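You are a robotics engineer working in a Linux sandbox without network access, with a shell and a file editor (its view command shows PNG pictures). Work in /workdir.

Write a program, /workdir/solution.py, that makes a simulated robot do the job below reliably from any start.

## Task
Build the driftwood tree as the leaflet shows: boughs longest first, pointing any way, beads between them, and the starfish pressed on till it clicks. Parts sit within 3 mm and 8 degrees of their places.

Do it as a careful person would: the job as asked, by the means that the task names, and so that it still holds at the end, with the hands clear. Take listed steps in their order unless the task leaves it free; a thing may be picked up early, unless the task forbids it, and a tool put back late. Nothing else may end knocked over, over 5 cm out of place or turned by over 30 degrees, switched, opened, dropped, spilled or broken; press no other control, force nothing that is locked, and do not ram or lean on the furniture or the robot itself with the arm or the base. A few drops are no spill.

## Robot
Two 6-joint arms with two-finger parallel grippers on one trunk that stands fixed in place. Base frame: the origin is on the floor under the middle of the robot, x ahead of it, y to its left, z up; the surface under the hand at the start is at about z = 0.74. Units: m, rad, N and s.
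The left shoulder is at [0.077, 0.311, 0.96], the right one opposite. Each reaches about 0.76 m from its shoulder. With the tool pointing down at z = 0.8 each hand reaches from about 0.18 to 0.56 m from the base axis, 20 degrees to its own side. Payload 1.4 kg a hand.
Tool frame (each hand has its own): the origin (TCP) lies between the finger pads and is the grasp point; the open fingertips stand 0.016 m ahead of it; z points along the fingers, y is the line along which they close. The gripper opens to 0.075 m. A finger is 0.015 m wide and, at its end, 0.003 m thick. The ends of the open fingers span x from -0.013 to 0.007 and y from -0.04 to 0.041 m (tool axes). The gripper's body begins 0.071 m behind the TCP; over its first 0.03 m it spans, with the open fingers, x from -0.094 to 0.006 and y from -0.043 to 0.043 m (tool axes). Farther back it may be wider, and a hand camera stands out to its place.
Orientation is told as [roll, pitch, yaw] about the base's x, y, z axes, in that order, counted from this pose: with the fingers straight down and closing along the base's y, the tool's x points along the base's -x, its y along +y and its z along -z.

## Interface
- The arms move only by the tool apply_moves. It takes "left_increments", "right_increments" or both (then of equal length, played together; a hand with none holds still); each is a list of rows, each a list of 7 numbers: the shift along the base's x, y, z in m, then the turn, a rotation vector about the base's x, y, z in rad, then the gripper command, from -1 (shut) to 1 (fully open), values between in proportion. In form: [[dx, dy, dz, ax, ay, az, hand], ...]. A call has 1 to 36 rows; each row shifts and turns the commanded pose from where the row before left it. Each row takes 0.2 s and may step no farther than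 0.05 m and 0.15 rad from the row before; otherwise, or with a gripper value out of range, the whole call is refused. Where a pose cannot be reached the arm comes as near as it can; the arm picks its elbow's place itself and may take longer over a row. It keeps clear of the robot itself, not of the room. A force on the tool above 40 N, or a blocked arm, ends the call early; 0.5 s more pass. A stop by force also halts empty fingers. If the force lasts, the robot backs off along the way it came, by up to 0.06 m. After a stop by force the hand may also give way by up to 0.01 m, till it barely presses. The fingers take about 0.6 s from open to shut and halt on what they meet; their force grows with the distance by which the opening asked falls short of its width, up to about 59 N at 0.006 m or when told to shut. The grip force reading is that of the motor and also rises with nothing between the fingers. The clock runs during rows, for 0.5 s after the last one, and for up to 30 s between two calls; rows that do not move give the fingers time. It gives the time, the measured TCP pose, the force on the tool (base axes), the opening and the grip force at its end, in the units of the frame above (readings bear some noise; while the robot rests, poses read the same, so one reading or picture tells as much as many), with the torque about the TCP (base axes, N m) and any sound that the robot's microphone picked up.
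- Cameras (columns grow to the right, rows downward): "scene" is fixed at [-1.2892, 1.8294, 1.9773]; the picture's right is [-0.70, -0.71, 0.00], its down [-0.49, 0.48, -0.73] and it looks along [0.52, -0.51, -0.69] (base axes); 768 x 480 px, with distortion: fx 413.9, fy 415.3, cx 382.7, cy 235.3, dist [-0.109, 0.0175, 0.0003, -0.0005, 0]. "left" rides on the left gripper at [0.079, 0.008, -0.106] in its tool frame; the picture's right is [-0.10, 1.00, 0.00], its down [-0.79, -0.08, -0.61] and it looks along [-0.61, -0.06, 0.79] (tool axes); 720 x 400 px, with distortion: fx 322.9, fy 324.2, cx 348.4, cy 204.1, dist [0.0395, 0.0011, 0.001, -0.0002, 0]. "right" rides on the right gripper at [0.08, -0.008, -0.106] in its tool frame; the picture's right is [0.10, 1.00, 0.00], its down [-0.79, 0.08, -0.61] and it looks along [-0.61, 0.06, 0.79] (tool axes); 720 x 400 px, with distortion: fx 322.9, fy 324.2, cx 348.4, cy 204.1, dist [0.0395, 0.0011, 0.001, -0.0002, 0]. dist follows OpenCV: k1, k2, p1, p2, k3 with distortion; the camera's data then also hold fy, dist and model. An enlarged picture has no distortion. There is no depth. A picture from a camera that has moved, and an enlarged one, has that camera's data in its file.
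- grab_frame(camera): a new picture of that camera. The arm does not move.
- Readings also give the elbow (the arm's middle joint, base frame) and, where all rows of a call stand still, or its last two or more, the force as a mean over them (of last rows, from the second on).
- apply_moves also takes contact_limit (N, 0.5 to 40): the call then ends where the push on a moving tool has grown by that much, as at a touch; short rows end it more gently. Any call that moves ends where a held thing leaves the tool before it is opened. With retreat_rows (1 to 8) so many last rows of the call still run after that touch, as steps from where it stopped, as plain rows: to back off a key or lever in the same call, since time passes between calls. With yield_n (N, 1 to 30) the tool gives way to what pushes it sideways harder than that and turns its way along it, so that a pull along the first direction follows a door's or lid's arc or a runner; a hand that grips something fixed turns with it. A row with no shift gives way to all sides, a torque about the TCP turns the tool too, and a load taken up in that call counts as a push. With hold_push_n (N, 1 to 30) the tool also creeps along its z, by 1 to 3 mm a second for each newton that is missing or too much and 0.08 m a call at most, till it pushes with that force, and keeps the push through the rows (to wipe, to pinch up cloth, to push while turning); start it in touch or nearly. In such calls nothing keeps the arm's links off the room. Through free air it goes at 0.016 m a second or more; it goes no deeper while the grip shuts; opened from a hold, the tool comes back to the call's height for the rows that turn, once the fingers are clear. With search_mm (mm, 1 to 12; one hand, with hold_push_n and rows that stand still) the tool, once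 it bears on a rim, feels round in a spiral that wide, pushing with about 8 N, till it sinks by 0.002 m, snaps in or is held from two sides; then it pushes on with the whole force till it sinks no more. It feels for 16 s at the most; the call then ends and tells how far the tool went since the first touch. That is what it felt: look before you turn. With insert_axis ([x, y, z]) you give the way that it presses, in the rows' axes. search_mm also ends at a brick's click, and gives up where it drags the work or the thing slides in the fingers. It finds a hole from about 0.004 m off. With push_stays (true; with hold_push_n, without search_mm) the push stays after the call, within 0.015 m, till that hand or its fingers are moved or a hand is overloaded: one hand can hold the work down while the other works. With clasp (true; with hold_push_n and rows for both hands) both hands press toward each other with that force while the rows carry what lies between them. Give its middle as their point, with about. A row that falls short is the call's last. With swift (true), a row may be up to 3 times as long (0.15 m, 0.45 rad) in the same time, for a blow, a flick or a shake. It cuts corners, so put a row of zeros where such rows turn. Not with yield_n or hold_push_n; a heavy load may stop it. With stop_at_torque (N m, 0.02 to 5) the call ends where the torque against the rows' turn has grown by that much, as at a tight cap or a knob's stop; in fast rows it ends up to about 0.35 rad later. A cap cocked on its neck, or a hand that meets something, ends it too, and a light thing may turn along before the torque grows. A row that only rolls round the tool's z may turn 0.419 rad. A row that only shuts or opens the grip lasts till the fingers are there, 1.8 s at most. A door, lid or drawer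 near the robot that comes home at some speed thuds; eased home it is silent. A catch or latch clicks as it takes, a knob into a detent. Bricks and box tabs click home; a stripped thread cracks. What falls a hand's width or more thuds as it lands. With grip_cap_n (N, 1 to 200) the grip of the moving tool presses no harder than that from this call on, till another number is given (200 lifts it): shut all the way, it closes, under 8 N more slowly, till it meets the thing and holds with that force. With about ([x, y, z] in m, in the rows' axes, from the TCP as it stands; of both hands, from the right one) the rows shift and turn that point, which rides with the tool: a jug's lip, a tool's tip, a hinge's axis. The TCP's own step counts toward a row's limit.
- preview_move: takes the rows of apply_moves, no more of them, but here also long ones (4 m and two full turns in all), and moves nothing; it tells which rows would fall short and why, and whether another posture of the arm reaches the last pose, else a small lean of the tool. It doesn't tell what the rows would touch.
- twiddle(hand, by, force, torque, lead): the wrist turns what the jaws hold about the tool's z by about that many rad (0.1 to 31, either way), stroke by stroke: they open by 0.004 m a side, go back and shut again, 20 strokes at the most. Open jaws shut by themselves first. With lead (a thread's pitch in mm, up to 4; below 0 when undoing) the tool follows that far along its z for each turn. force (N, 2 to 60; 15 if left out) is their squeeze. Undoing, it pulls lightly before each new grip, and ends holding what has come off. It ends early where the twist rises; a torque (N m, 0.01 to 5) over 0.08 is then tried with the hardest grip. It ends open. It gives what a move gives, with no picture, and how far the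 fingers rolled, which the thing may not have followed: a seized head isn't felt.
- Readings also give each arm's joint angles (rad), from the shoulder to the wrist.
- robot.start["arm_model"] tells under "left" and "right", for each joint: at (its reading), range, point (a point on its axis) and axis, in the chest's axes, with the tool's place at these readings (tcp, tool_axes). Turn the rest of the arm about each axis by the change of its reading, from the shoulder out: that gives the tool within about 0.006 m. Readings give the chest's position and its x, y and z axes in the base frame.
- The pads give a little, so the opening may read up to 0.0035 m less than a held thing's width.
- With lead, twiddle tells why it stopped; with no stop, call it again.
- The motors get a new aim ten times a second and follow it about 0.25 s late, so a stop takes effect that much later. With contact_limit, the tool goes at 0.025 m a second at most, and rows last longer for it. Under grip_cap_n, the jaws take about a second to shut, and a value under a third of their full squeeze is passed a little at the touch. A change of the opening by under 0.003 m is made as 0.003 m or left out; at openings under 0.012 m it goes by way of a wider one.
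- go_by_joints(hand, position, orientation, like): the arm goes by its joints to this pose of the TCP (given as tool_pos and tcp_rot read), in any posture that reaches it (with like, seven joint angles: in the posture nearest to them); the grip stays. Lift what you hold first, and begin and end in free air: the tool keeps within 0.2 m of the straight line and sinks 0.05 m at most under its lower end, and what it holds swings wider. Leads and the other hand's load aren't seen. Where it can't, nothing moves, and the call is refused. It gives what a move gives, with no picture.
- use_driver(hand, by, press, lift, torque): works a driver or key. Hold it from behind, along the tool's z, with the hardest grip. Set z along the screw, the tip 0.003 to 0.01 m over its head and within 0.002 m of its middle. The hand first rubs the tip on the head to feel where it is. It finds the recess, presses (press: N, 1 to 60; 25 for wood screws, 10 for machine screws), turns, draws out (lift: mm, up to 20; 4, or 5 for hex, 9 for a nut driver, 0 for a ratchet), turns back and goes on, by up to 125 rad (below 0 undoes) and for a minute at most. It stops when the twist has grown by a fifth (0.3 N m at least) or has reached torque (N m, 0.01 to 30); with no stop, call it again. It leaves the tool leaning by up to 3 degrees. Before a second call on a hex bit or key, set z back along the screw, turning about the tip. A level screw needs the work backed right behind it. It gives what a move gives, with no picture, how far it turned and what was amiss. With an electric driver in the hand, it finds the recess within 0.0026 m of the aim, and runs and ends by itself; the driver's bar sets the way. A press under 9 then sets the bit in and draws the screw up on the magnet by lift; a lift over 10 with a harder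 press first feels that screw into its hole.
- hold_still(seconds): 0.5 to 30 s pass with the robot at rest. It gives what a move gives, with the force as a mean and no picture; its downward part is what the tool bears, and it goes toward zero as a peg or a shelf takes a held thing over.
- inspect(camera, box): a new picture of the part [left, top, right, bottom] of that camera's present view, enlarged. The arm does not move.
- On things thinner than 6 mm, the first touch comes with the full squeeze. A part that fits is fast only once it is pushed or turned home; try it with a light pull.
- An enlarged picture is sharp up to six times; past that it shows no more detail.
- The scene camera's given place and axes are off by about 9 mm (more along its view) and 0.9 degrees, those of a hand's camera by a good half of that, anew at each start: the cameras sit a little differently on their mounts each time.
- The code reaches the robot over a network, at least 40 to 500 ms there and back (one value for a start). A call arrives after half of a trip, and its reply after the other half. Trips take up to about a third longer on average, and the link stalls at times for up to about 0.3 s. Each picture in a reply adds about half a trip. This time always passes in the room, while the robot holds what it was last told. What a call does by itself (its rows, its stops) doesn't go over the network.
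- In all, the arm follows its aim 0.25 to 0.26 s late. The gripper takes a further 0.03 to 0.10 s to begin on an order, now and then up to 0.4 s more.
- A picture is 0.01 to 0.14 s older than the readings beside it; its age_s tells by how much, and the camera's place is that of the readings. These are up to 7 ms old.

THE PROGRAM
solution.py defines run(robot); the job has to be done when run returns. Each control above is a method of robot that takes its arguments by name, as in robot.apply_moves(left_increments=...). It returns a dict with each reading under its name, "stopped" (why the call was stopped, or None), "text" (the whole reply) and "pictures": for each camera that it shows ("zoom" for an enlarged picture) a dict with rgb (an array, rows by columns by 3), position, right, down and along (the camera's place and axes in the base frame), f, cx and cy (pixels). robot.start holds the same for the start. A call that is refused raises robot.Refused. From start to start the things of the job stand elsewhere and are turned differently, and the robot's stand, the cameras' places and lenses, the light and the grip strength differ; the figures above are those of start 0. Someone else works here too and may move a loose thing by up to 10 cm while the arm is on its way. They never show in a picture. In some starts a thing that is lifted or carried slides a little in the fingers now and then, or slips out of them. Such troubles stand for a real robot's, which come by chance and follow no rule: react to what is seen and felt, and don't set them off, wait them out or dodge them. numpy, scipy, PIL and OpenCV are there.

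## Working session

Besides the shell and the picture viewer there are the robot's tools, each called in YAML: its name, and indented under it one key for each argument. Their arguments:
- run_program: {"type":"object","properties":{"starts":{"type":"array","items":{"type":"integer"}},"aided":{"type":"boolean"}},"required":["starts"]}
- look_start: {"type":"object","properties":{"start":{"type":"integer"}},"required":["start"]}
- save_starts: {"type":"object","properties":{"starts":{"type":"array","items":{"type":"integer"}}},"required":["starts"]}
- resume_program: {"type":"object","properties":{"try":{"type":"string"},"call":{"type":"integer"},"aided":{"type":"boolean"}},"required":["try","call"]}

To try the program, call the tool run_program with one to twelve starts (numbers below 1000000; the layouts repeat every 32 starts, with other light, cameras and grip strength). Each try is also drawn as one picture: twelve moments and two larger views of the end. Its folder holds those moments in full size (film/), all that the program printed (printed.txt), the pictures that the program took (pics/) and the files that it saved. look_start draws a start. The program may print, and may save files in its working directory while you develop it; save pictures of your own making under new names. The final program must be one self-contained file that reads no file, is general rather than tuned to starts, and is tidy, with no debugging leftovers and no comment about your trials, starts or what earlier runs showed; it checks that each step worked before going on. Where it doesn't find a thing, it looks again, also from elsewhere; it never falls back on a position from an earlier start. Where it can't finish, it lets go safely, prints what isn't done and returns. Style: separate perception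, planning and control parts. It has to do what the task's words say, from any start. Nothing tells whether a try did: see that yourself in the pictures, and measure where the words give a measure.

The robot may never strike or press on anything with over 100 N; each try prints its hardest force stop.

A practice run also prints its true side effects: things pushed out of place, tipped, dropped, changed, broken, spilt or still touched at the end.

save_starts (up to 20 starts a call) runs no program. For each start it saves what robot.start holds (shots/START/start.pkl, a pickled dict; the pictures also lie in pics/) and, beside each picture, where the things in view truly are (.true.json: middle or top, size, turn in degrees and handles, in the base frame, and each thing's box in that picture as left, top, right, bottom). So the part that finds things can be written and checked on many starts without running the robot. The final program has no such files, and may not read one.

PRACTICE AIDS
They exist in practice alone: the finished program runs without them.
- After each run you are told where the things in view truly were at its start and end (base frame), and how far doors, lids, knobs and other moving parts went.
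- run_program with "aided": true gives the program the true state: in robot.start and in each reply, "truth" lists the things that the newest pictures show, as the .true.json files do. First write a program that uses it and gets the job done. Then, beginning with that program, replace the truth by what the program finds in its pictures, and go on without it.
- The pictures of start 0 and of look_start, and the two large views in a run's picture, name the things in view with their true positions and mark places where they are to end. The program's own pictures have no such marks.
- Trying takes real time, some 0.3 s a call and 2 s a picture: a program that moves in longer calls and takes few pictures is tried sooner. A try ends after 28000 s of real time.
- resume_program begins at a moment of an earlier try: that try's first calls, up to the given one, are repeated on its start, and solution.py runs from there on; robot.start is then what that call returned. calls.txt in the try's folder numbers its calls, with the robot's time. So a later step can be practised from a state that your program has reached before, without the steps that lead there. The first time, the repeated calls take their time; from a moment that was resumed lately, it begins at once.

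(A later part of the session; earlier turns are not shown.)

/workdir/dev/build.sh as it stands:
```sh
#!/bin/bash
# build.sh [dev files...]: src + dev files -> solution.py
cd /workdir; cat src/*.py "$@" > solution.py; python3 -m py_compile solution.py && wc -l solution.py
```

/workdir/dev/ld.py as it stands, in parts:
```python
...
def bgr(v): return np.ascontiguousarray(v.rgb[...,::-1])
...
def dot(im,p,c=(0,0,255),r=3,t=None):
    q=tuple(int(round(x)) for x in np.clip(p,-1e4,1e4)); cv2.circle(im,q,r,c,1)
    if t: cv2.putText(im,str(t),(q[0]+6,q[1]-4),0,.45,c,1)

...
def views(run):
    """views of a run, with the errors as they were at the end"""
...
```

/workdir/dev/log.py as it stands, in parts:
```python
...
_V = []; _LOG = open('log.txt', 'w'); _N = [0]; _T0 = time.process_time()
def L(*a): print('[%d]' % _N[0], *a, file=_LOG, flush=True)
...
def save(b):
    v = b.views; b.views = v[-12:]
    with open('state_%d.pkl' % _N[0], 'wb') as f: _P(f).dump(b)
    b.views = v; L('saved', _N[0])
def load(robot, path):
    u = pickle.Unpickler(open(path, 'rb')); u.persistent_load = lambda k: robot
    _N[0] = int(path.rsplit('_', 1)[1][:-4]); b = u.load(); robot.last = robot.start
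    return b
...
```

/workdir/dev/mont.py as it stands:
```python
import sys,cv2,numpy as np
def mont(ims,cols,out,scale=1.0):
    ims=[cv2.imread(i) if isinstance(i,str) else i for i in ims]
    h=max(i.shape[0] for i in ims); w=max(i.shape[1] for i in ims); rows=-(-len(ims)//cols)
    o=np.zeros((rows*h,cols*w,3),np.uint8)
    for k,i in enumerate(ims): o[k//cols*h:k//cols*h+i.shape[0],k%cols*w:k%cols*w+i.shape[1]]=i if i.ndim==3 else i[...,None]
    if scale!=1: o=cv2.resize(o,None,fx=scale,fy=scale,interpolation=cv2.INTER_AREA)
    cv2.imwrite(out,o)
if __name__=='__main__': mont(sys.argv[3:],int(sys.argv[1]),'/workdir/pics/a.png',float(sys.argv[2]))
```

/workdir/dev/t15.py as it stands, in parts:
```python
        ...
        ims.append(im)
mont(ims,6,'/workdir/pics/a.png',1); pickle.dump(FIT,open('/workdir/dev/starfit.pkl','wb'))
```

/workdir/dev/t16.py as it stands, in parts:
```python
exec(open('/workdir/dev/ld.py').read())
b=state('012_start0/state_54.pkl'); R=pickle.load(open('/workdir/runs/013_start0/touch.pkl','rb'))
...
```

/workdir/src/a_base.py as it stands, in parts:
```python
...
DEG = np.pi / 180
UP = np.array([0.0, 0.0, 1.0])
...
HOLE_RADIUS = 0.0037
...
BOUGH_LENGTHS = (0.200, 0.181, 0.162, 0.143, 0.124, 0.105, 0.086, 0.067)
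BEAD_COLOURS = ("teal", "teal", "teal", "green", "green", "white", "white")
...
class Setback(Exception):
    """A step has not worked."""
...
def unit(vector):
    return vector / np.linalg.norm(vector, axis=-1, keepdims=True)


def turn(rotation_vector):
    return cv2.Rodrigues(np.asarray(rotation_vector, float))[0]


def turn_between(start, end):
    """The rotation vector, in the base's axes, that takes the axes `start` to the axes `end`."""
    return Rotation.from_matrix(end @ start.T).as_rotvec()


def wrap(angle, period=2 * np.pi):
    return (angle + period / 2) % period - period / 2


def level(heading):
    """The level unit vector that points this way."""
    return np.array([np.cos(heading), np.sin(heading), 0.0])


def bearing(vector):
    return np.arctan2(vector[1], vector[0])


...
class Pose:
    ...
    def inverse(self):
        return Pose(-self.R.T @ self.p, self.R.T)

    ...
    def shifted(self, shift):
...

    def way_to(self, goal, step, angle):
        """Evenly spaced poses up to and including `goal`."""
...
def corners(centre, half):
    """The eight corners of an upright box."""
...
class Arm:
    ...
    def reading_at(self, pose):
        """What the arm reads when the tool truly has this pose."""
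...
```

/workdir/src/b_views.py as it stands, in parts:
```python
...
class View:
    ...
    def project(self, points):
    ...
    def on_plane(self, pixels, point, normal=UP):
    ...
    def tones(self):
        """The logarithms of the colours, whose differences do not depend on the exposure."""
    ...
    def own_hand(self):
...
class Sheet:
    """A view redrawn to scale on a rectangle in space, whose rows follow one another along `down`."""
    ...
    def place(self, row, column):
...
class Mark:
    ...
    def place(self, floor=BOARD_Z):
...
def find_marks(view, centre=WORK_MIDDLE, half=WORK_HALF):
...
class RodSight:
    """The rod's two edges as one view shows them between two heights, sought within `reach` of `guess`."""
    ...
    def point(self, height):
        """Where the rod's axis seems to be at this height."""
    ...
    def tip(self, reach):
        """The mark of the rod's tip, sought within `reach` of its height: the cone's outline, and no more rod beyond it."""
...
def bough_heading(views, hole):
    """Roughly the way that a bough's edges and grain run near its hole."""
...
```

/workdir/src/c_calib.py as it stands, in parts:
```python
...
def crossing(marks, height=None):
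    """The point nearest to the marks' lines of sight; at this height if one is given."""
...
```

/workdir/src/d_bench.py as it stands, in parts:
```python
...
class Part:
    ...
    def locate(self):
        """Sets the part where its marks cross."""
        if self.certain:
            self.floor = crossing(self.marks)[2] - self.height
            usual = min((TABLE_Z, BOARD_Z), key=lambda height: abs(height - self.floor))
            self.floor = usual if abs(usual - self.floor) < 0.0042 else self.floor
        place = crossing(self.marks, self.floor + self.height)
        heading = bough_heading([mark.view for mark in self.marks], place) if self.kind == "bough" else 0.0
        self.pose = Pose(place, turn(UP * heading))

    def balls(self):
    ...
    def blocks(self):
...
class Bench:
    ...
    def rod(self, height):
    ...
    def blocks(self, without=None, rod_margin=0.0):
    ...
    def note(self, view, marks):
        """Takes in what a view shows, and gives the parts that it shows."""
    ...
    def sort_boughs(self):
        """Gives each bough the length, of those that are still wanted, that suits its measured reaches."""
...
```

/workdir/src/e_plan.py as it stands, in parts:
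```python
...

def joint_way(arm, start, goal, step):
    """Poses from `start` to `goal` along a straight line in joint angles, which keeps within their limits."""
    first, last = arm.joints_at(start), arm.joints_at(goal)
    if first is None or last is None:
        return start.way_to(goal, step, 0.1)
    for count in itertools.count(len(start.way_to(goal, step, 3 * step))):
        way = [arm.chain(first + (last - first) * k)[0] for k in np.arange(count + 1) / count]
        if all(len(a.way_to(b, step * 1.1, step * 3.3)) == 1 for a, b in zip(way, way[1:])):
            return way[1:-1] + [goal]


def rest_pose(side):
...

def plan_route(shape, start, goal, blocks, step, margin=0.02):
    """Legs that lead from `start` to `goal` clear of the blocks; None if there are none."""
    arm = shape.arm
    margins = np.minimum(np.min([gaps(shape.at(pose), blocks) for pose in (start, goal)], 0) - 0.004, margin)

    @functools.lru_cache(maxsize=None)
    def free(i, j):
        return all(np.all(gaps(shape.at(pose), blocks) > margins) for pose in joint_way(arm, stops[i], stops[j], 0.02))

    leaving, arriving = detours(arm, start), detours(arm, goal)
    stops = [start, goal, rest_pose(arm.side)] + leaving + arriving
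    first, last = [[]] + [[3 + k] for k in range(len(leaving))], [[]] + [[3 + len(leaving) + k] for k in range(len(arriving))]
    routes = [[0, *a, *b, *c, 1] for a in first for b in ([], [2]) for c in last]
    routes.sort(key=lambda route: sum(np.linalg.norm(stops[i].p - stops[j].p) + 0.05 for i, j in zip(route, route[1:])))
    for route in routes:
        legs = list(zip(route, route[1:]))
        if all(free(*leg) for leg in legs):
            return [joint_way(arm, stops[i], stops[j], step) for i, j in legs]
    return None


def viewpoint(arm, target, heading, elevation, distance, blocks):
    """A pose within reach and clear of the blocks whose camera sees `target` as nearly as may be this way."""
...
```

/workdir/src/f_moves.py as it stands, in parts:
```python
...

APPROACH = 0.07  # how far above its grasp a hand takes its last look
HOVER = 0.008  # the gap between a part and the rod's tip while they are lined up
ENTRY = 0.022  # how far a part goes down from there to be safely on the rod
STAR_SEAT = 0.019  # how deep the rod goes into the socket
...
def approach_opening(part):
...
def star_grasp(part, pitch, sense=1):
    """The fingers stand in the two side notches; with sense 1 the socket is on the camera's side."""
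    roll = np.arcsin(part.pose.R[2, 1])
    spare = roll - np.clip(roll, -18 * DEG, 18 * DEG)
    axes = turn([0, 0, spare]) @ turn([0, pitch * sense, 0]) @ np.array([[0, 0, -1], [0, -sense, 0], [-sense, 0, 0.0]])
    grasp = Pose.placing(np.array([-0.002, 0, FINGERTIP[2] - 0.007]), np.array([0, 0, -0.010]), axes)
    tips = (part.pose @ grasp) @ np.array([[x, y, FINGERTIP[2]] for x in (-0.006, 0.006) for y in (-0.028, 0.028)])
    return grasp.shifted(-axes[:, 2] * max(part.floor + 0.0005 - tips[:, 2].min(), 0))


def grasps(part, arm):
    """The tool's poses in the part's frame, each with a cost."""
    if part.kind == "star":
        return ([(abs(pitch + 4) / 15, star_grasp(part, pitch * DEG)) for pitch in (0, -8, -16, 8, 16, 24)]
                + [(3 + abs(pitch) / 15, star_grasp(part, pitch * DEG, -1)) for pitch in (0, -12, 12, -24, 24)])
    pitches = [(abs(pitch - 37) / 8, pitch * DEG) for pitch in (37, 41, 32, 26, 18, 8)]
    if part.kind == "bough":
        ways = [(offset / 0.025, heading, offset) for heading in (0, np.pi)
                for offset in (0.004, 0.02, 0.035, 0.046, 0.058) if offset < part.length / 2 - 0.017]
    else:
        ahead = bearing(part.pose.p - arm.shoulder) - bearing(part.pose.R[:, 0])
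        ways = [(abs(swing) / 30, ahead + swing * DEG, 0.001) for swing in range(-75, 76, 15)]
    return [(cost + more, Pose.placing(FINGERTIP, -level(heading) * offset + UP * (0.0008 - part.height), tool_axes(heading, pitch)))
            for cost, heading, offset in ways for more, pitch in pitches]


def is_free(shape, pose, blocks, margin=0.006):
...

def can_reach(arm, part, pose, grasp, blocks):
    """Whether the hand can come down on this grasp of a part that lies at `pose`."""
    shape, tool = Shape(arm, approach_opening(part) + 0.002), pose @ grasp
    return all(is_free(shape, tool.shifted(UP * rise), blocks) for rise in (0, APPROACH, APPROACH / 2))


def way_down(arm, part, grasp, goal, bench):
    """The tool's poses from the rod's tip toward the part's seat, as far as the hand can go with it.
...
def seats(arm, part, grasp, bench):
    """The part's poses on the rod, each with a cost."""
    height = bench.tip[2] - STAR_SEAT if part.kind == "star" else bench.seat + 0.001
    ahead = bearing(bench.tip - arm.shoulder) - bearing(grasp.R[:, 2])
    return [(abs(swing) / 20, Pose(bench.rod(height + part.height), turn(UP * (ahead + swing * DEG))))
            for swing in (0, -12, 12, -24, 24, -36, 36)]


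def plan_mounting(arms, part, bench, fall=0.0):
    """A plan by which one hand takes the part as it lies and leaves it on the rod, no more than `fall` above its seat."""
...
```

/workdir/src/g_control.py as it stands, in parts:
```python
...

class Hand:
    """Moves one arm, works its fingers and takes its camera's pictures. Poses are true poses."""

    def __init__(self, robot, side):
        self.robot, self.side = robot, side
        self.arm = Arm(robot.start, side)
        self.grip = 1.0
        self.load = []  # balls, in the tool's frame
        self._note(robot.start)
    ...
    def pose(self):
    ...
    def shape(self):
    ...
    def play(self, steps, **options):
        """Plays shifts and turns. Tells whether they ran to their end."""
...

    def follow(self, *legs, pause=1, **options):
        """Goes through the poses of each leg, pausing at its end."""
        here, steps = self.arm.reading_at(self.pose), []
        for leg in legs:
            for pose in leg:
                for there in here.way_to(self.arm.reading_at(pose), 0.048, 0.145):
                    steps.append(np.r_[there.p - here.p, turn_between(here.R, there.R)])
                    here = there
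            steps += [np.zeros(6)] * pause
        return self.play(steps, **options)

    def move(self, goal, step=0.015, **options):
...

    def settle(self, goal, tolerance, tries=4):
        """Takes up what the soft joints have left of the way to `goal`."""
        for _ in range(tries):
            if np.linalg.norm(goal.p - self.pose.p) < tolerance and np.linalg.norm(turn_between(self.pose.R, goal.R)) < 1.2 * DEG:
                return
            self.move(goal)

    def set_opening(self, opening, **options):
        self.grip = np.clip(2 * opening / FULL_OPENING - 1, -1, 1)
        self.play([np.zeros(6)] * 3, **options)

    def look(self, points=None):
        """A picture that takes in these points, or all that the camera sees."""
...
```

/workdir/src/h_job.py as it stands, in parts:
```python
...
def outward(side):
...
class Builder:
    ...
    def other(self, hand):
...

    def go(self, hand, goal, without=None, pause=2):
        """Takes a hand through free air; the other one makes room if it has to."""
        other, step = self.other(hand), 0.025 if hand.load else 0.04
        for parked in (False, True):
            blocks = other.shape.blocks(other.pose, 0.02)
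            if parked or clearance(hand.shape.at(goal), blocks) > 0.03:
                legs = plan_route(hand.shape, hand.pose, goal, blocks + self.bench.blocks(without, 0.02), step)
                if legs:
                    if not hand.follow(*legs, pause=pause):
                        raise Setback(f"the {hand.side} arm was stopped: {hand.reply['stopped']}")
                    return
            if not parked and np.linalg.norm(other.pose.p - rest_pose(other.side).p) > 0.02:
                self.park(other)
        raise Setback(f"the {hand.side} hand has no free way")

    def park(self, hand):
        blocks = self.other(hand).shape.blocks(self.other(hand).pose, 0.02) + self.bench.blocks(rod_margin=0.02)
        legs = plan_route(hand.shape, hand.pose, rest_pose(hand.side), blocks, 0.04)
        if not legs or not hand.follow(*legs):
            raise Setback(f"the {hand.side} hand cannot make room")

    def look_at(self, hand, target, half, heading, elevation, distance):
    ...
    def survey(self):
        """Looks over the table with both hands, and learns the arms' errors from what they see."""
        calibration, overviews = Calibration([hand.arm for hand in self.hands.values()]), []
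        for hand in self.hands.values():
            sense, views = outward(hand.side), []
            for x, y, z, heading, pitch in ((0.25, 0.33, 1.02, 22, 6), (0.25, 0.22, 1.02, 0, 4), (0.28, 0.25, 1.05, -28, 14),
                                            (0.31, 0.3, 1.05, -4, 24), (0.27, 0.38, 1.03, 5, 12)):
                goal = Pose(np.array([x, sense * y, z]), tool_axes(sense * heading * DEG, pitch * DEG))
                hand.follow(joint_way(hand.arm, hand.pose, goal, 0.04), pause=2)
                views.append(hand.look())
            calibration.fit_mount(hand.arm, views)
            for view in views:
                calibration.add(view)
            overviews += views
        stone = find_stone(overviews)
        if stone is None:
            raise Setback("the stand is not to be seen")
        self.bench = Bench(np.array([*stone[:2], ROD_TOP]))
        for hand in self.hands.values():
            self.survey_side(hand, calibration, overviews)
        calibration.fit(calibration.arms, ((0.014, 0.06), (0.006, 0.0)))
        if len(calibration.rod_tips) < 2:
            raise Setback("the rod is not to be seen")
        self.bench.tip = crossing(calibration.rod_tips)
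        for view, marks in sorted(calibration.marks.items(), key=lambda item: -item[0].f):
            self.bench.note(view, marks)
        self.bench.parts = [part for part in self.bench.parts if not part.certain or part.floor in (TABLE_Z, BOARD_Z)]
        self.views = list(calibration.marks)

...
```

```bash
cd /workdir && python3 - <<'E'
p='src/d_bench.py'; s=open(p).read()
s=s.replace('''        heading = bough_heading([mark.view for mark in self.marks], place) if self.kind == "bough" else 0.0
''','''        heading = bearing(self.pose.R[:, 0])
        if self.kind == "bough":
            heading += wrap(bough_heading([mark.view for mark in self.marks], place) - heading, np.pi)
''')
open(p,'w').write(s)
p='src/f_moves.py'; s=open(p).read()
s=s.replace('APPROACH = 0.07  # how far above its grasp a hand takes its last look','APPROACH = 0.06  # how far above its grasp a hand takes its last look\nFLOOR_GAP = 0.0018')
s=s.replace('UP * (0.0008 - part.height)','UP * (FLOOR_GAP - part.height)').replace('part.floor + 0.0005 - tips','part.floor + FLOOR_GAP - tips')
s=s.replace('''def can_reach(''','''def facing(tool):
    """The heading along which a hand looks."""
    return bearing(np.cross(tool.R[:, 1], UP))


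def before_grasp(tool):
    return tool.shifted(UP * APPROACH - level(facing(tool)) * 0.015)


def can_reach(''')
s=s.replace('''    return all(is_free(shape, tool.shifted(UP * rise), blocks) for rise in (0, APPROACH, APPROACH / 2))''',
'''    return all(is_free(shape, each, blocks) for each in (tool, before_grasp(tool), tool.shifted(UP * 0.025)))''')
s=s.replace('''- bearing(grasp.R[:, 2])
''','''- facing(grasp)
''')
open(p,'w').write(s)
p='src/g_control.py'; s=open(p).read()
s=s.replace("self.play([np.zeros(6)] * 3, **options)","self.play([np.zeros(6)] * 2, **options)")
open(p,'w').write(s)
E
cat >> src/h_job.py <<'E'

    # ---- taking a part ----

    def sight(self, part, view):
        """Updates a part from a close view. If that does not show it, it is no longer there."""
        marks = find_marks(view, part.pose.p, (0.14, 0.14)) if view else []
        if part not in self.bench.note(view, marks):
            self.bench.parts.remove(part)
            raise Setback(f"the {part.kind} is not where it was")

    def take(self, hand, part, grasp):
        heading, half = facing(part.pose @ grasp), part.length / 2 + 0.03 if part.kind == "bough" else 0.06
        hand.set_opening(approach_opening(part))
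        part.marks = []
        self.sight(part, self.look_at(hand, part.pose.p, [half, half, 0.005], heading, 58 * DEG, 0.2))
        self.go(hand, before_grasp(part.pose @ grasp))
        self.sight(part, hand.look(corners(part.pose.p, [0.04, 0.04, 0.005])))
        tool = part.pose @ grasp
        hand.move(tool.shifted(UP * 0.02))
        hand.settle(tool.shifted(UP * 0.02), 0.0015)
        hand.move(tool, 0.006)
        hand.settle(tool, 0.001, 2)
        hand.set_opening(0.0, grip_cap_n=60 if part.kind == "bough" else 20)
        held = hand.pose.inverse() @ part.pose
        hand.load = [np.column_stack([held @ part.balls()[:, :3], part.balls()[:, 3]])]
        hand.move(tool.shifted(UP * APPROACH), 0.012)
        return held
E
cat > dev/e8.py <<'E'

def dev_run(robot):
    b=load(robot,'/workdir/runs/012_start0/state_54.pkl'); bench=b.bench; arms=[h.arm for h in b.hands.values()]
    for i in range(3):
        C=[bench.sort_boughs()[BOUGH_LENGTHS[i//2]]] if i%2==0 else sorted([p for p in bench.parts if p.kind==BEAD_COLOURS[i//2]],key=lambda p:-p.pose.p[1])
        part=C[0]; pl=plan_mounting(arms,part,bench); h=b.hands[pl.arm.side]; w=b.other(h); L('plan',part.kind,h.side,pl.grasp.p,pl.goal.p)
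        p0=part.pose.p; held=b.take(h,part,pl.grasp); L('moved',(part.pose.p-p0)*1e3,'floor',part.floor,crossing(part.marks)[2],'held',held.p*1e3,(pl.grasp.inverse().p)*1e3)
        hov=Pose(bench.rod(bench.tip[2]+HOVER+part.height),pl.goal.R)@held.inverse()
        b.go(h,hov.shifted(UP*0.02),without=part); h.move(hov); h.settle(hov,0.001)
        box=corners(bench.tip-UP*0.005,[0.025,0.025,0.035]); h.look(box)
        for dh,el in ((125,25),(100,35),(140,35)):
            g=viewpoint(w.arm,bench.tip,facing(hov)-outward(w.side)*dh*DEG,el*DEG,0.26,bench.blocks(part,0.02)+h.shape.blocks(hov,0.04))
            if g is None: L('no view'); continue
            b.go(w,g,without=part); v=w.look(box); s=unit(bench.tip-v.camera.p); L('watch',(bearing(s)-facing(hov))/DEG,np.arcsin(-s[2])/DEG,np.linalg.norm(bench.tip-v.camera.p))
        way,fall=way_down(h.arm,part,held.inverse(),pl.goal,bench); L('way',len(way),fall)
        ok=h.move(hov.shifted(-UP*ENTRY),0.004,contact_limit=4); L('entry',ok,(h.pose.p-hov.p)*1e3); h.look(box); w.look(box)
        if not ok: return
        ok=h.follow(way[3:],contact_limit=8); L('down',ok,(h.pose.p-way[-1].p)*1e3)
        box=corners(bench.rod(bench.seat+0.02),[0.04,0.04,0.04]); w.look(box); h.look(box)
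        h.set_opening(0.044); h.load=[]; h.move(h.pose.shifted(UP*0.03-level(facing(hov))*0.04))
        part.pose=pl.goal.shifted(-UP*0.001); bench.parts.remove(part); bench.tree.append(part); h.look(box); w.look(box); save(b)
E
dev/build.sh dev/e8.py dev/log.py
```

```text
1398 solution.py
```

resume_program:
  try: "012_start0"
  call: 54

```text
start 0: the program ran to its end; ended at 107 s after 26 calls; force stops 0; side effects: tree bough1 is still touched; picture: runs/014_start0/film.png
truly, at the start (base frame, m): driftwood bough middle [0.532, -0.185, 0.755], turned 5.0 degrees; teal glass bead middle [0.513, 0.291, 0.754], turned -92.0 degrees; driftwood bough middle [0.524, 0.464, 0.755], turned -4.0 degrees; teal glass bead middle [0.454, -0.132, 0.754], turned -87.0 degrees; driftwood bough middle [0.547, 0.348, 0.755], turned -1.0 degrees; teal glass bead middle [0.432, 0.41, 0.754], turned -92.0 degrees; driftwood bough middle [0.562, -0.068, 0.755], turned 5.0 degrees; green glass bead middle [0.441, -0.075, 0.754], turned -87.0 degrees; driftwood bough middle [0.574, -0.125, 0.755], turned 1.0 degrees; green glass bead middle [0.426, 0.352, 0.754], turned -92.0 degrees; driftwood bough middle [0.577, 0.404, 0.755], turned -1.0 degrees; white glass bead middle [0.487, 0.408, 0.754], turned -92.0 degrees; driftwood bough middle [0.585, -0.009, 0.755], turned 5.0 degrees; white glass bead middle [0.459, 0.289, 0.754], turned -12.0 degrees; driftwood bough middle [0.59, 0.288, 0.755], turned -4.0 degrees; starfish topper middle [0.43, -0.014, 0.756], turned -100.0 degrees
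truly, at the end (base frame, m): driftwood bough middle [0.508, 0.149, 0.994], turned 45.0 degrees; teal glass bead middle [0.513, 0.291, 0.754], turned -92.0 degrees; driftwood bough middle [0.524, 0.464, 0.755], turned -4.0 degrees; driftwood bough middle [0.547, 0.348, 0.755], turned -1.0 degrees; teal glass bead middle [0.432, 0.41, 0.754], turned -92.0 degrees; driftwood bough middle [0.562, -0.068, 0.755], turned 5.0 degrees; green glass bead middle [0.441, -0.075, 0.754], turned -87.0 degrees; driftwood bough middle [0.574, -0.125, 0.755], turned 1.0 degrees; green glass bead middle [0.426, 0.352, 0.754], turned -92.0 degrees; driftwood bough middle [0.577, 0.404, 0.755], turned -1.0 degrees; white glass bead middle [0.487, 0.408, 0.754], turned -92.0 degrees; driftwood bough middle [0.585, -0.009, 0.755], turned 5.0 degrees; white glass bead middle [0.459, 0.289, 0.754], turned -12.0 degrees; driftwood bough middle [0.59, 0.288, 0.755], turned -4.0 degrees; starfish topper middle [0.43, -0.014, 0.756], turned -100.0 degrees; stone tree stand middle [0.508, 0.145, 0.862], turned -90.0 degrees
```

```bash
cd /workdir && sed -i "s/odd = \[l\[:170\] for l in r\['text'\].split('\\\\n') if not l.startswith(('clock',/odd = [l[:170] for l in r['text'].split('\\\\n') if not l.startswith(('stops so far', 'clock',/" dev/log.py; grep -c 'stops so far' dev/log.py; cut -c1-260 runs/014_start0/log.txt; cat > dev/v.py <<'E'
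exec(open('/workdir/dev/ld.py').read())
V=views(sys.argv[1]); cols=int(sys.argv[2]); sc=float(sys.argv[3]); I=eval(sys.argv[4]) if len(sys.argv)>4 else range(len(V)); ims=[]
for i in I:
    im=bgr(V[i]).copy()
    for p,c in getattr(V[i],'dots',[]): dot(im,p,c,4)
    cv2.putText(im,'%d %s %s'%(i,V[i].side[0],V[i].who[0]),(5,20),0,.7,(0,0,255),2); ims.append(im)
mont(ims,cols,'/workdir/pics/a.png',sc)
E
python3 dev/v.py 014_start0 3 0.6
```

```text
1
[54] plan bough right [-0.064  -0.      0.0038] [0.503  0.1552 0.781 ]
[55]  mv r 2 set_opening/take/dev_run/run d [0. 0. 0.] p [0.266, -0.3762, 1.0299] F [1.4, -0.8, 0.5] w 0.0439 0.1
[56]  mv r 13 go/look_at/take d [ 259.   195.5 -194.7] p [0.5238, -0.181, 0.8368] F [-2.5, -0.4, 0.4] w 0.0439 0.1
[57]  pic 0 r look_at/take/dev_run
[58]  mv r 7 go/take/dev_run d [-69.4 -12.1 -16.7] p [0.4567, -0.1923, 0.8181] F [1.5, -0.9, -0.6] w 0.0439 0.1
[59]  pic 1 r take/dev_run/run
[60]  mv r 4 take/dev_run d [ 13.4   0.5 -38.2] p [0.4669, -0.1916, 0.7813] F [-0.5, 0.6, 1.1] w 0.0439 0.2
[61]  mv r 2 settle/take d [ 2.4 -0.4 -1. ] p [0.4717, -0.1916, 0.7814] F [0.7, 0.9, -0.1] w 0.0439 0.1
[62]  mv r 2 settle/take d [-2.3 -0.4 -1.1] p [0.4701, -0.1921, 0.7803] F [-0.6, 0.7, 0.7] w 0.0439 0.0
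[63]  mv r 5 take/dev_run d [ -0.8   0.1 -19.8] p [0.4689, -0.1926, 0.7602] F [-1.4, -0.1, 1.8] w 0.0439 0.1
[64]  mv r 2 set_opening/take/dev_run/run d [0. 0. 0.] p [0.4692, -0.1921, 0.7604] F [-0.3, -0.1, -0.5] w 0.0223 58.6
[65]  mv r 7 take/dev_run d [ 0.2  0.1 59.7] p [0.4648, -0.1937, 0.8141] F [0.7, 0.1, -0.2] w 0.0223 59.0
[65] moved [0.2517 0.77   0.    ] floor 0.748 0.7608372917128907 held [-45.7454  -0.0822  45.085 ] [-45.7771   0.      44.844 ]
[66]  mv r 21 go/dev_run/run d [  0.1 292.  211.5] p [0.468, 0.097, 1.0287] F [1.1, 1.5, 1.5] w 0.0223 58.9
[67]  mv r 3 dev_run/run d [ -2.8   1.6 -23.3] p [0.4641, 0.0975, 0.995] F [-0.3, -0.4, -0.5] w 0.0223 58.6
[68]  mv r 2 settle/dev_run d [ 1.   1.1 10.4] p [0.4654, 0.0994, 1.0147] F [-2.5, -3.8, -3.1] w 0.0223 59.4
[69]  mv r 2 settle/dev_run d [-0.3 -0.9 -9.3] p [0.4653, 0.0985, 1.0067] F [0.1, 0.4, 0.2] w 0.0223 59.5
[70]  mv r 2 settle/dev_run d [-0.2  0.1 -1.3] p [0.4651, 0.0989, 1.0061] F [-0.1, -0.3, 0.2] w 0.0223 58.8
[71]  pic 2 r dev_run/run/<module>
[72]  mv l 14 go/dev_run/run d [ 185.9 -138.7   43.8] p [0.4683, 0.248, 1.0733] F [0.0, 0.1, -0.9] w 0.075 0.0
[73]  pic 3 l dev_run/run/<module>
[73] watch -115.3629711427796 24.712443128892577 0.2627292289777525
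[74]  mv l 4 go/dev_run/run d [-18.6  10.1  21.6] p [0.4511, 0.2566, 1.0926] F [-0.6, 1.4, -0.1] w 0.075 0.1
[75]  pic 4 l dev_run/run/<module>
[75] watch -109.39977993883868 28.871546740269945 0.2872045910944179
[76]  mv l 4 go/dev_run/run d [ 12.5 -10.3 -23.4] p [0.4626, 0.2462, 1.0693] F [0.1, 0.2, 1.0] w 0.075 0.1
[77]  pic 5 l dev_run/run/<module>
[77] watch -112.69181203011983 22.98991019675154 0.26060460774276817
[77] way 24 0.0
[78]  mv r 7 dev_run/run d [  1.2  -0.6 -23.6] p [0.4661, 0.0986, 1.0028] F [-0.9, -1.0, -0.4] w 0.0223 59.2 stopped in row 2 (right hand): the force on the tool changed by as much as was asked; the commanded pose now lies on the row's line, as far along as th
[78] entry False [ 0.9485  0.0598 -2.5685]
[79]  pic 6 r dev_run/run/<module>
[80]  pic 7 l dev_run/run/<module>
[80] cpu 0.667815649
```

View /workdir/pics/a.png

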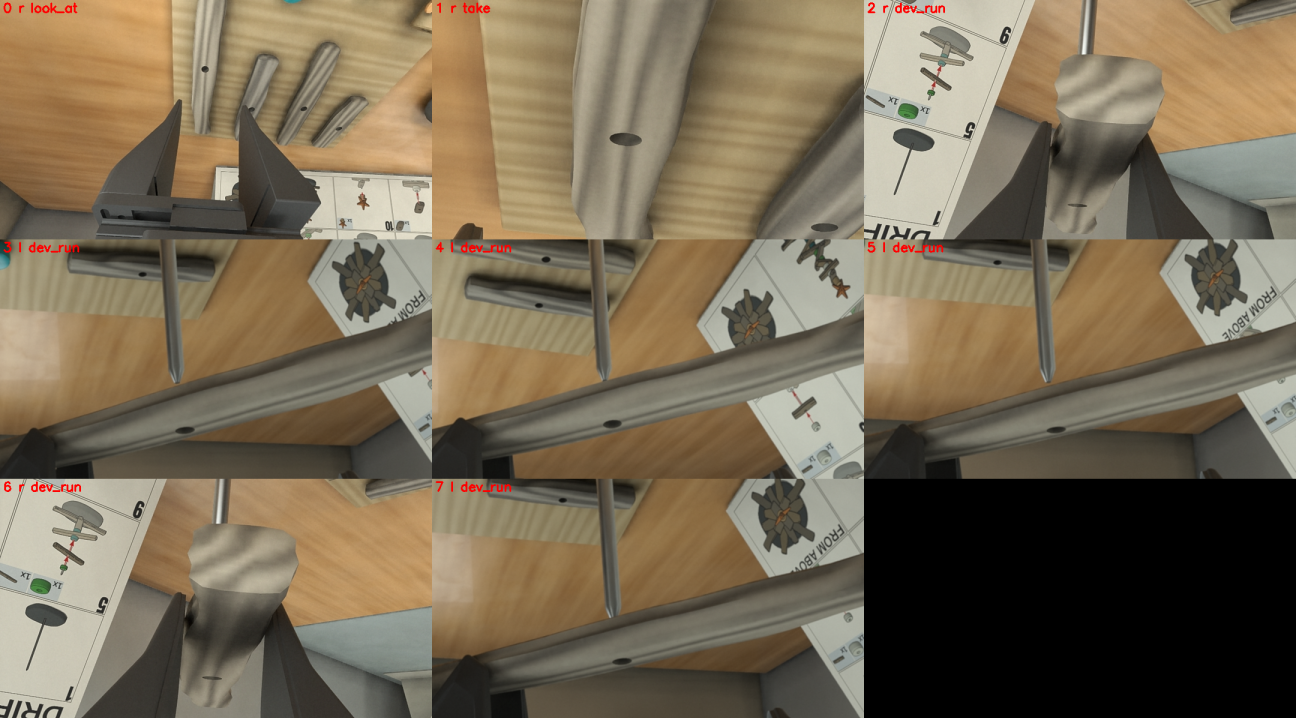

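```bash
cd /workdir && python3 - <<'E'
p='src/g_control.py'; s=open(p).read()
i=s.index('    def follow('); j=s.index('    def settle(')
s=s[:i]+'''    def follow(self, *legs, pace=GENTLE, **options):
        """Goes through the poses of each leg, and comes softly to rest at its end."""
        start = self.pose
        here, steps = self.arm.reading_at(start), []
        for leg in legs:
            for pose in eased([start, *leg], pace):
                for there in here.way_to(self.arm.reading_at(pose), 0.048, 0.145):
                    steps.append(np.r_[there.p - here.p, turn_between(here.R, there.R)])
                    here = there
            start = leg[-1]
        return self.play(steps + [np.zeros(6)], **options)

    def move(self, goal, **options):
        return self.follow([goal], **options)

'''+s[j:]
s=s.replace('''class Hand:''','''GENTLE, BRISK = 0.002, 0.007  # by how much one row's step may differ from the step before


def eased(poses, pace):
    """Poses along the same way, one for each row, whose steps grow and shrink smoothly."""
    shifts = [b.p - a.p for a, b in zip(poses, poses[1:])]
    spins = [turn_between(a.R, b.R) for a, b in zip(poses, poses[1:])]
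    ends = np.cumsum([0] + [max(np.linalg.norm(shift), 0.25 * np.linalg.norm(spin), 1e-6) for shift, spin in zip(shifts, spins)])
    count = int(np.pi * max(np.sqrt(ends[-1] / 2 / pace), ends[-1] / 0.07)) + 1
    stations = np.interp(ends[-1] * (1 - np.cos(np.arange(1, count + 1) * np.pi / count)) / 2, ends, np.arange(len(ends)))
    pieces = np.minimum(stations.astype(int), len(shifts) - 1)
    return [Pose(poses[i].p + shifts[i] * share, turn(spins[i] * share) @ poses[i].R) for i, share in zip(pieces, stations - pieces)]


class Hand:''')
open(p,'w').write(s)

p='src/h_job.py'; s=open(p).read()
s=s.replace("def go(self, hand, goal, without=None, pause=2):","def go(self, hand, goal, without=None):")
s=s.replace("other, step = self.other(hand), 0.025 if hand.load else 0.04","other = self.other(hand)")
s=s.replace("self.bench.blocks(without, 0.02), step)","self.bench.blocks(without, 0.02))")
s=s.replace("hand.follow(*legs, pause=pause)","hand.follow(*legs, pace=BRISK / 2 if hand.load else BRISK)")
s=s.replace("rest_pose(hand.side), blocks, 0.04)","rest_pose(hand.side), blocks)").replace("not hand.follow(*legs):","not hand.follow(*legs, pace=BRISK):")
s=s.replace("hand.follow(joint_way(hand.arm, hand.pose, goal, 0.04), pause=2)","hand.follow(joint_way(hand.arm, hand.pose, goal), pace=BRISK)")
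s=s.replace("hand.move(tool, 0.006)","hand.move(tool)").replace("hand.move(tool.shifted(UP * APPROACH), 0.012)","hand.move(tool.shifted(UP * APPROACH))")
open(p,'w').write(s)
p='src/e_plan.py'; s=open(p).read()
s=s.replace("def joint_way(arm, start, goal, step):","def joint_way(arm, start, goal, step=0.02):")
s=s.replace("def plan_route(shape, start, goal, blocks, step, margin=0.02):","def plan_route(shape, start, goal, blocks, margin=0.02):")
s=s.replace("joint_way(arm, stops[i], stops[j], 0.02)","joint_way(arm, stops[i], stops[j])").replace("joint_way(arm, stops[i], stops[j], step)","joint_way(arm, stops[i], stops[j])")
open(p,'w').write(s)
p='src/f_moves.py'; s=open(p).read()
s=s.replace("HOVER = 0.008","HOVER = 0.010").replace("ENTRY = 0.022","ENTRY = 0.028")
open(p,'w').write(s)
E
cat > src/b_vheld.py <<'E'


def facing_sheet(view, centre, half, step):
    """An upright patch of a view, square to the line of sight."""
    sight = unit(centre - view.camera.p)
    right = unit(np.cross(sight, UP))
    return Sheet(view, centre, np.cross(sight, right), right, half, step, hidden=[])


def mean_over(image, area):
    return cv2.filter2D(image, -1, (area / area.sum()).astype(np.float32), borderType=cv2.BORDER_REPLICATE)


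def find_slanted_hole(view, guess, reach):
    """The pixel of a hole near `guess` that is seen at a low angle, and its contrast."""
    sheet = facing_sheet(view, guess, (reach + 0.005, reach + 0.007), 0.0002)
    value = sheet.tones.mean(2)
    down, right = np.mgrid[-20:21, -30:31] * sheet.step
    steepness = unit(view.camera.p - guess)[2]
    response = np.zeros_like(value)
    for squash, slant in itertools.product(np.maximum(steepness + np.array([-0.08, 0.0, 0.1]), 0.08), (-0.1, 0.0, 0.1)):
        high = down - slant * right
        inner = np.hypot(right / HOLE_RADIUS, high / (HOLE_RADIUS * squash)) < 0.92
        near, far = (np.hypot(right / (HOLE_RADIUS + gap), high / (HOLE_RADIUS * squash + gap)) < 1 for gap in (0.0003, 0.001))
        rim = far & ~near
        steps = [mean_over(value, rim & side) - mean_over(value, inner & side)
                 for side in (high > 0, high < 0, right > 0.002, right < -0.002)]
        response = np.maximum(response, 0.6 * np.min(steps, 0) + 0.4 * np.mean(steps, 0))
    response *= np.hypot(*np.meshgrid(sheet.v, sheet.u)) < reach
    row, column = np.unravel_index(response.argmax(), response.shape)
    return view.project(sheet.place(row, column)), response.max()
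E
cat > dev/t17.py <<'E'
exec(open('/workdir/dev/ld.py').read())
import time
V=views('014_start0'); tip=np.array([0.503,0.1552,0.9841])
for v in V[2:]:
    t=time.time(); g=tip+UP*(.022 if v.n<6 else .0195); px,sc=find_slanted_hole(v,g,0.012); r=RodSight(v,tip,.925,.97,.012)
    h=v.on_plane(px,r.point(1.0),r.sight)
    print(v.n,v.side,px,'%.2f'%sc,'rod %.2f off %.1f lean %.1f'%(r.score,r.offset*1e3,r.lean/DEG),'e %.1f z %.1f'%((h-r.point(h[2]))@r.right*1e3,(h[2]-g[2])*1e3),'%.2fs'%(time.time()-t))
E
python3 dev/t17.py
```

```text
2 right [356.9023 342.3416] 0.49 rod 0.36 off 0.4 lean 0.0 e -1.4 z -0.0 0.12s
3 left [307.6221 317.8691] 0.78 rod 0.59 off 0.6 lean 0.0 e -1.0 z -2.8 0.12s
4 left [299.4781 306.6924] 0.82 rod 0.55 off -0.2 lean -0.6 e -1.5 z -3.1 0.12s
5 left [319.5379 316.4782] 0.76 rod 0.61 off -1.0 lean -0.3 e -1.2 z -3.6 0.12s
6 right [353.5704 331.4054] 0.51 rod 0.29 off 1.4 lean 0.3 e -1.0 z -0.8 0.12s
7 left [315.8068 303.6273] 0.79 rod 0.61 off -0.8 lean 0.0 e -1.2 z -4.0 0.12s
```

```bash
cd /workdir && cat >> src/b_vheld.py <<'E'


def solve_offset(measures):
    """The level offset that fits these measures, each a direction and the offset along it."""
    directions = np.array([direction[:2] for direction, _ in measures])
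    offset = np.linalg.solve(directions.T @ directions + 0.01 * np.eye(2), directions.T @ [value for _, value in measures])
    return np.append(offset, 0.0)
E
cat >> src/h_job.py <<'E'

    # ---- on the rod ----

    def post_watcher(self, hand, part, way):
        """Brings the other hand's camera to where it sees the rod's tip from the side."""
        watcher = self.other(hand)
        blocks = self.bench.blocks(part, 0.02) + [each for tool in way[::4] for each in hand.shape.blocks(tool, 0.04)]
        pose = viewpoint(watcher.arm, self.bench.tip, facing(way[0]) - outward(watcher.side) * 110 * DEG, 25 * DEG, 0.25, blocks)
        if pose is None:
            raise Setback("the other hand cannot watch the rod")
        self.go(watcher, pose, without=part)

    def misalignment(self, hand, part, held):
        """How far the held part's hole is beside the rod."""
        tip, pose, measures = self.bench.tip, hand.pose @ held, []
        hull = pose @ corners(-UP * part.height / 2, [part.length / 2 if part.kind == "bough" else 0.013, 0.017, 0.009])
        for eye in (hand, self.other(hand)):
            view = eye.look(corners(tip - UP * 0.012, [0.02, 0.02, 0.052]))
            rod = RodSight(view, tip, tip[2] - 0.065, tip[2] - 0.008, 0.012, view.own_hand() + [hull])
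            pixel, contrast = view.project(pose.p), 1.0
            if part.kind == "bough":
                pixel, contrast = find_slanted_hole(view, pose.p, 0.012)
            hole = view.on_plane(pixel, rod.point(pose.p[2]), rod.sight)
            L('  mis',eye.side,'rod %.2f off %.1f lean %.1f'%(rod.score,rod.offset*1e3,rod.lean/DEG),'hole %.2f e %.1f z %.1f'%(contrast,(hole - rod.point(hole[2])) @ rod.right*1e3,(hole[2]-pose.p[2])*1e3))
            if rod.found and contrast > 0.15:
                measures.append((rod.right, (hole - rod.point(hole[2])) @ rod.right))
        return solve_offset(measures)
E
cat > dev/e8.py <<'E'

def dev_run(robot):
    b=load(robot,'/workdir/runs/012_start0/state_54.pkl'); bench=b.bench; arms=[h.arm for h in b.hands.values()]
    for i in range(4):
        C=[bench.sort_boughs()[BOUGH_LENGTHS[i//2]]] if i%2==0 else sorted([p for p in bench.parts if p.kind==BEAD_COLOURS[i//2]],key=lambda p:-p.pose.p[1])
        part=C[0]; pl=plan_mounting(arms,part,bench); h=b.hands[pl.arm.side]; w=b.other(h); L('plan',part.kind,h.side,pl.grasp.p,pl.goal.p)
        p0=part.pose.p; held=b.take(h,part,pl.grasp); L('moved',(part.pose.p-p0)*1e3,'floor',part.floor,crossing(part.marks)[2],'held',held.p*1e3,(pl.grasp.inverse().p)*1e3)
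        way,fall=way_down(h.arm,part,held.inverse(),pl.goal,bench); L('way',len(way),fall); hov=way[0]
        b.go(h,hov.shifted(UP*0.02),without=part); h.move(hov); h.settle(hov,0.001); b.post_watcher(h,part,way)
        for k in range(3):
            d=b.misalignment(h,part,held); L('offset',d*1e3); tr()
            if np.linalg.norm(d)<0.0008: break
            goal=Pose(np.r_[(h.pose.p-d)[:2],hov.p[2]],hov.R); h.move(goal); h.settle(goal,0.0005)
        sh=(h.pose.p-d-hov.p)*[1,1,0]; box=corners(bench.tip-UP*0.005,[0.025,0.025,0.035])
        ok=h.move(hov.shifted(sh-UP*ENTRY),contact_limit=6,pace=0.001); L('entry',ok,(h.pose.p-hov.p-sh)*1e3); h.look(box); w.look(box); tr()
        if not ok: return
        ok=h.follow([t.shifted(sh) for t in way[3:]],contact_limit=8); L('down',ok,(h.pose.p-way[-1].p-sh)*1e3)
        box=corners(bench.rod(bench.seat+0.02),[0.04,0.04,0.04]); w.look(box); h.look(box); tr()
        h.set_opening(0.044); h.load=[]; h.move(h.pose.shifted(UP*0.03-level(facing(hov))*0.04))
        part.pose=pl.goal.shifted(-UP*0.001); bench.parts.remove(part); bench.tree.append(part); h.look(box); w.look(box); tr(); save(b)
E
cat >> dev/log.py <<'E'
def tr():
    T = _V[-1]['truth'] or []
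    L('   truth', *[(t['name'].split()[-1], t['centre'], t['yaw'], t['tilt']) for t in T if t['centre'][2] > 0.765])
E
dev/build.sh dev/e8.py dev/log.py
```

```text
1480 solution.py
```

resume_program:
  try: "012_start0"
  call: 54
  aided: true

```text
start 0: the program ran to its end; ended at 315 s after 125 calls; force stops 0; side effects: none; picture: runs/015_start0/film.png
truly, at the start (base frame, m): driftwood bough middle [0.532, -0.185, 0.755], turned 5.0 degrees; teal glass bead middle [0.513, 0.291, 0.754], turned -92.0 degrees; driftwood bough middle [0.524, 0.464, 0.755], turned -4.0 degrees; teal glass bead middle [0.454, -0.132, 0.754], turned -87.0 degrees; driftwood bough middle [0.547, 0.348, 0.755], turned -1.0 degrees; teal glass bead middle [0.432, 0.41, 0.754], turned -92.0 degrees; driftwood bough middle [0.562, -0.068, 0.755], turned 5.0 degrees; green glass bead middle [0.441, -0.075, 0.754], turned -87.0 degrees; driftwood bough middle [0.574, -0.125, 0.755], turned 1.0 degrees; green glass bead middle [0.426, 0.352, 0.754], turned -92.0 degrees; driftwood bough middle [0.577, 0.404, 0.755], turned -1.0 degrees; white glass bead middle [0.487, 0.408, 0.754], turned -92.0 degrees; driftwood bough middle [0.585, -0.009, 0.755], turned 5.0 degrees; white glass bead middle [0.459, 0.289, 0.754], turned -12.0 degrees; driftwood bough middle [0.59, 0.288, 0.755], turned -4.0 degrees; starfish topper middle [0.43, -0.014, 0.756], turned -100.0 degrees
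truly, at the end (base frame, m): driftwood bough middle [0.508, 0.145, 0.777], turned 46.0 degrees; teal glass bead middle [0.509, 0.145, 0.816], turned -108.0 degrees; driftwood bough middle [0.509, 0.144, 0.803], turned -18.0 degrees; driftwood bough middle [0.547, 0.348, 0.755], turned -1.0 degrees; teal glass bead middle [0.508, 0.145, 0.79], turned -110.0 degrees; driftwood bough middle [0.562, -0.068, 0.755], turned 5.0 degrees; green glass bead middle [0.441, -0.075, 0.754], turned -87.0 degrees; driftwood bough middle [0.574, -0.125, 0.755], turned 1.0 degrees; green glass bead middle [0.426, 0.352, 0.754], turned -92.0 degrees; driftwood bough middle [0.577, 0.404, 0.755], turned -1.0 degrees; white glass bead middle [0.487, 0.408, 0.754], turned -92.0 degrees; driftwood bough middle [0.585, -0.009, 0.755], turned 5.0 degrees; white glass bead middle [0.459, 0.29, 0.754], turned -12.0 degrees; driftwood bough middle [0.59, 0.288, 0.755], turned -4.0 degrees; starfish topper middle [0.43, -0.014, 0.756], turned -100.0 degrees; stone tree stand middle [0.508, 0.145, 0.862], turned -90.0 degrees
```

```bash
cd /workdir && grep -v ' pic \| mv ' runs/015_start0/log.txt | cut -c1-250 | sed -e 's/[0-9]\{8,\}//g' | head -75; grep 'stopped' runs/015_start0/log.txt | cut -c1-250; grep ' pic ' runs/015_start0/log.txt | awk '{printf "%s%s:%s ",$3,$4,substr($5,1,4)}'
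```

```text
[54] plan bough right [-0.064  -0.      0.0038] [0.503  0.1552 0.781 ]
[66] moved [-0.0122  1.2157  0.    ] floor 0.748 0. held [-46.3436   0.2419  44.2146] [-45.7771   0.      44.844 ]
[66] way 24 0.0
[74]   mis right rod 0.54 off 0.9 lean 0.0 hole 0.48 e -1.6 z -0.5
[75]   mis left rod 0.54 off -0.2 lean -0.3 hole 0.71 e -1.0 z -3.4
[75] offset [-0.0466  2.2714  0.    ]
[75]    truth ('bough', [0.508, 0.148, 1.002], 45.0, 0)
[81]   mis right rod 0.53 off 1.1 lean 0.0 hole 0.48 e -0.3 z -1.6
[82]   mis left rod 0.55 off -0.2 lean -0.6 hole 0.69 e 0.0 z -4.0
[82] offset [-0.1926  0.281   0.    ]
[82]    truth ('bough', [0.507, 0.146, 0.999], 45.0, 1)
[83] entry True [  0.1303  -0.2287 -29.8958]
[85]    truth ('bough', [0.507, 0.145, 0.968], 45.0, 1) ('stand', [0.508, 0.145, 0.862], -90.0, 0)
[86] down True [ 1.1167 -0.2226  7.077 ]
[88]    truth ('bough', [0.508, 0.146, 0.779], 45.0, 0) ('stand', [0.508, 0.145, 0.862], -90.0, 0)
[92]    truth ('bough', [0.508, 0.146, 0.777], 45.0, 0) ('stand', [0.508, 0.145, 0.862], -90.0, 0)
[92] saved 92
[92] plan teal left [-0.0055 -0.0019  0.0062] [0.503  0.1552 0.793 ]
[104] moved [0.8235 0.1131 0.    ] floor 0.748 0. held [ 0.8722 -0.2166  8.0174] [-0.9371 -0.      8.4557]
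[104] way 23 0.0
[109]   mis left rod 0.45 off -0.5 lean 0.0 hole 1.00 e 0.5 z 0.2
[110]   mis right rod 0.63 off 0.3 lean 0.0 hole 1.00 e 0.2 z -0.0
[110] offset [ 0.1058 -0.6211  0.    ]
[110]    truth ('bough', [0.508, 0.146, 0.777], 45.0, 0) ('bead', [0.509, 0.143, 0.996], -131.0, 1) ('stand', [0.508, 0.145, 0.862], -90.0, 0)
[111] entry True [  0.454    0.7424 -26.191 ]
[113]    truth ('bough', [0.508, 0.146, 0.777], 45.0, 0) ('bead', [0.508, 0.144, 0.97], -131.0, 1) ('stand', [0.508, 0.145, 0.862], -90.0, 0)
[114] down False [ 14.0685   0.0174 161.4749]
[116]    truth ('bough', [0.511, 0.146, 0.78], 45.0, 4) ('bead', [0.522, 0.145, 0.947], -130.0, 4) ('stand', [0.516, 0.145, 0.865], -90.0, 4)
[120]    truth ('bough', [0.508, 0.145, 0.777], 46.0, 0) ('bead', [0.508, 0.145, 0.79], -110.0, 0) ('stand', [0.508, 0.145, 0.862], -90.0, 0)
[120] saved 120
[120] plan bough left [-0.0398 -0.      0.0042] [0.503  0.1552 0.807 ]
[132] moved [ 1.3942 -0.5437  0.    ] floor 0.748 0. held [-26.2061  -0.757   27.7906] [-29.2944   0.      27.3202]
[132] way 22 0.0
[139]   mis left rod 0.00 off -20.0 lean -1.2 hole 0.51 e 19.6 z 1.4
[140]   mis right rod 0.64 off -0.2 lean 0.0 hole 0.35 e -0.6 z -1.4
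[140] offset [-0.5716  0.0692  0.    ]
[140]    truth ('bough', [0.508, 0.145, 0.777], 46.0, 0) ('bough', [0.507, 0.145, 1.0], -19.0, 1) ('bead', [0.508, 0.145, 0.79], -110.0, 0) ('stand', [0.508, 0.145, 0.862], -90.0, 0)
[141] entry True [  0.8241  -0.4599 -24.4426]
[143]    truth ('bough', [0.508, 0.145, 0.777], 46.0, 0) ('bough', [0.508, 0.144, 0.975], -19.0, 1) ('bead', [0.508, 0.145, 0.79], -110.0, 0) ('stand', [0.508, 0.145, 0.862], -90.0, 0)
[144] down False [ 0.0809  0.3753 69.261 ]
[146]    truth ('bough', [0.508, 0.145, 0.777], 46.0, 0) ('bough', [0.507, 0.145, 0.868], -18.0, 1) ('bead', [0.508, 0.145, 0.79], -110.0, 0) ('stand', [0.508, 0.145, 0.862], -90.0, 0)
[150]    truth ('bough', [0.508, 0.145, 0.777], 46.0, 0) ('bough', [0.509, 0.145, 0.803], -18.0, 0) ('bead', [0.508, 0.145, 0.79], -110.0, 0) ('stand', [0.508, 0.145, 0.862], -90.0, 0)
[150] saved 150
[150] plan teal left [-0.0058 -0.      0.0062] [0.503  0.1552 0.819 ]
[162] moved [0.9724 1.0754 0.    ] floor 0.748 0. held [0.9645 0.2339 8.298 ] [-0.9371  0.      8.4557]
[162] way 20 0.0
[168]   mis left rod 0.44 off -1.4 lean 0.0 hole 1.00 e 0.4 z -0.1
[169]   mis right rod 0.63 off -0.2 lean 0.0 hole 1.00 e 0.2 z 0.3
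[169] offset [ 0.1078 -0.5129  0.    ]
[169]    truth ('bough', [0.508, 0.145, 0.777], 46.0, 0) ('bead', [0.507, 0.143, 0.997], -110.0, 1) ('bough', [0.509, 0.145, 0.803], -18.0, 0) ('bead', [0.508, 0.145, 0.79], -110.0, 0) ('stand', [0.508, 0.145, 0.862], -90.0, 0)
[170] entry True [  0.935    0.934  -26.2096]
[172]    truth ('bough', [0.508, 0.145, 0.777], 46.0, 0) ('bead', [0.508, 0.145, 0.971], -110.0, 0) ('bough', [0.509, 0.145, 0.803], -18.0, 0) ('bead', [0.508, 0.145, 0.79], -110.0, 0) ('stand', [0.508, 0.145, 0.862], -90.0, 0)
[173] down True [ 2.4267 -0.8667  4.8487]
[175]    truth ('bough', [0.508, 0.145, 0.777], 46.0, 0) ('bead', [0.508, 0.145, 0.817], -111.0, 6) ('bough', [0.509, 0.144, 0.803], -18.0, 0) ('bead', [0.508, 0.145, 0.79], -110.0, 0) ('stand', [0.508, 0.145, 0.862], -90.0, 0)
[179]    truth ('bough', [0.508, 0.145, 0.777], 46.0, 0) ('bead', [0.509, 0.145, 0.816], -108.0, 0) ('bough', [0.509, 0.144, 0.803], -18.0, 0) ('bead', [0.508, 0.145, 0.79], -110.0, 0) ('stand', [0.508, 0.145, 0.862], -90.0, 0)
[179] saved 179
[179] cpu 4.
[114]  mv l 25 dev_run/run/<module> d [  -6.2    1.6 -183. ] p [0.5146, 0.1429, 0.9678] F [-2.6, 0.3, 0.8] w 0.0221 16.6 stopped in row 12 (left hand): the force on the tool changed by as much as was asked; the commanded pose now lies on the row's li
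[144]  mv l 22 dev_run/run/<module> d [  -0.3    0.4 -176.2] p [0.4759, 0.1525, 0.8858] F [-0.2, 0.0, -0.1] w 0.0216 58.8 stopped in row 14 (left hand): the force on the tool changed by as much as was asked; the commanded pose now lies on the row's l
0r:look 1r:take 2r:misa 3l:misa 4r:misa 5l:misa 6r:dev_ 7l:dev_ 8l:dev_ 9r:dev_ 10r:dev_ 11l:dev_ 12l:look 13l:take 14l:misa 15r:misa 16l:dev_ 17r:dev_ 18r:dev_ 19l:dev_ 20l:dev_ 21r:dev_ 22l:look 23l:take 24l:misa 25r:misa 26l:dev_ 27r:dev_ 28r:dev_ 29l:dev_ 30l:dev_ 31r:dev_ 32l:look 33l:take 34l:misa 35r:misa 36l:dev_ 37r:dev_ 38r:dev_ 39l:dev_ 40l:dev_ 41r:dev_ 
```

```bash
cd /workdir && python3 dev/v.py 015_start0 4 0.5 "[6,7,8,11,13,14,15,16,17,24,25,29,28,34,35,41]"
```

```text
(no output)
```

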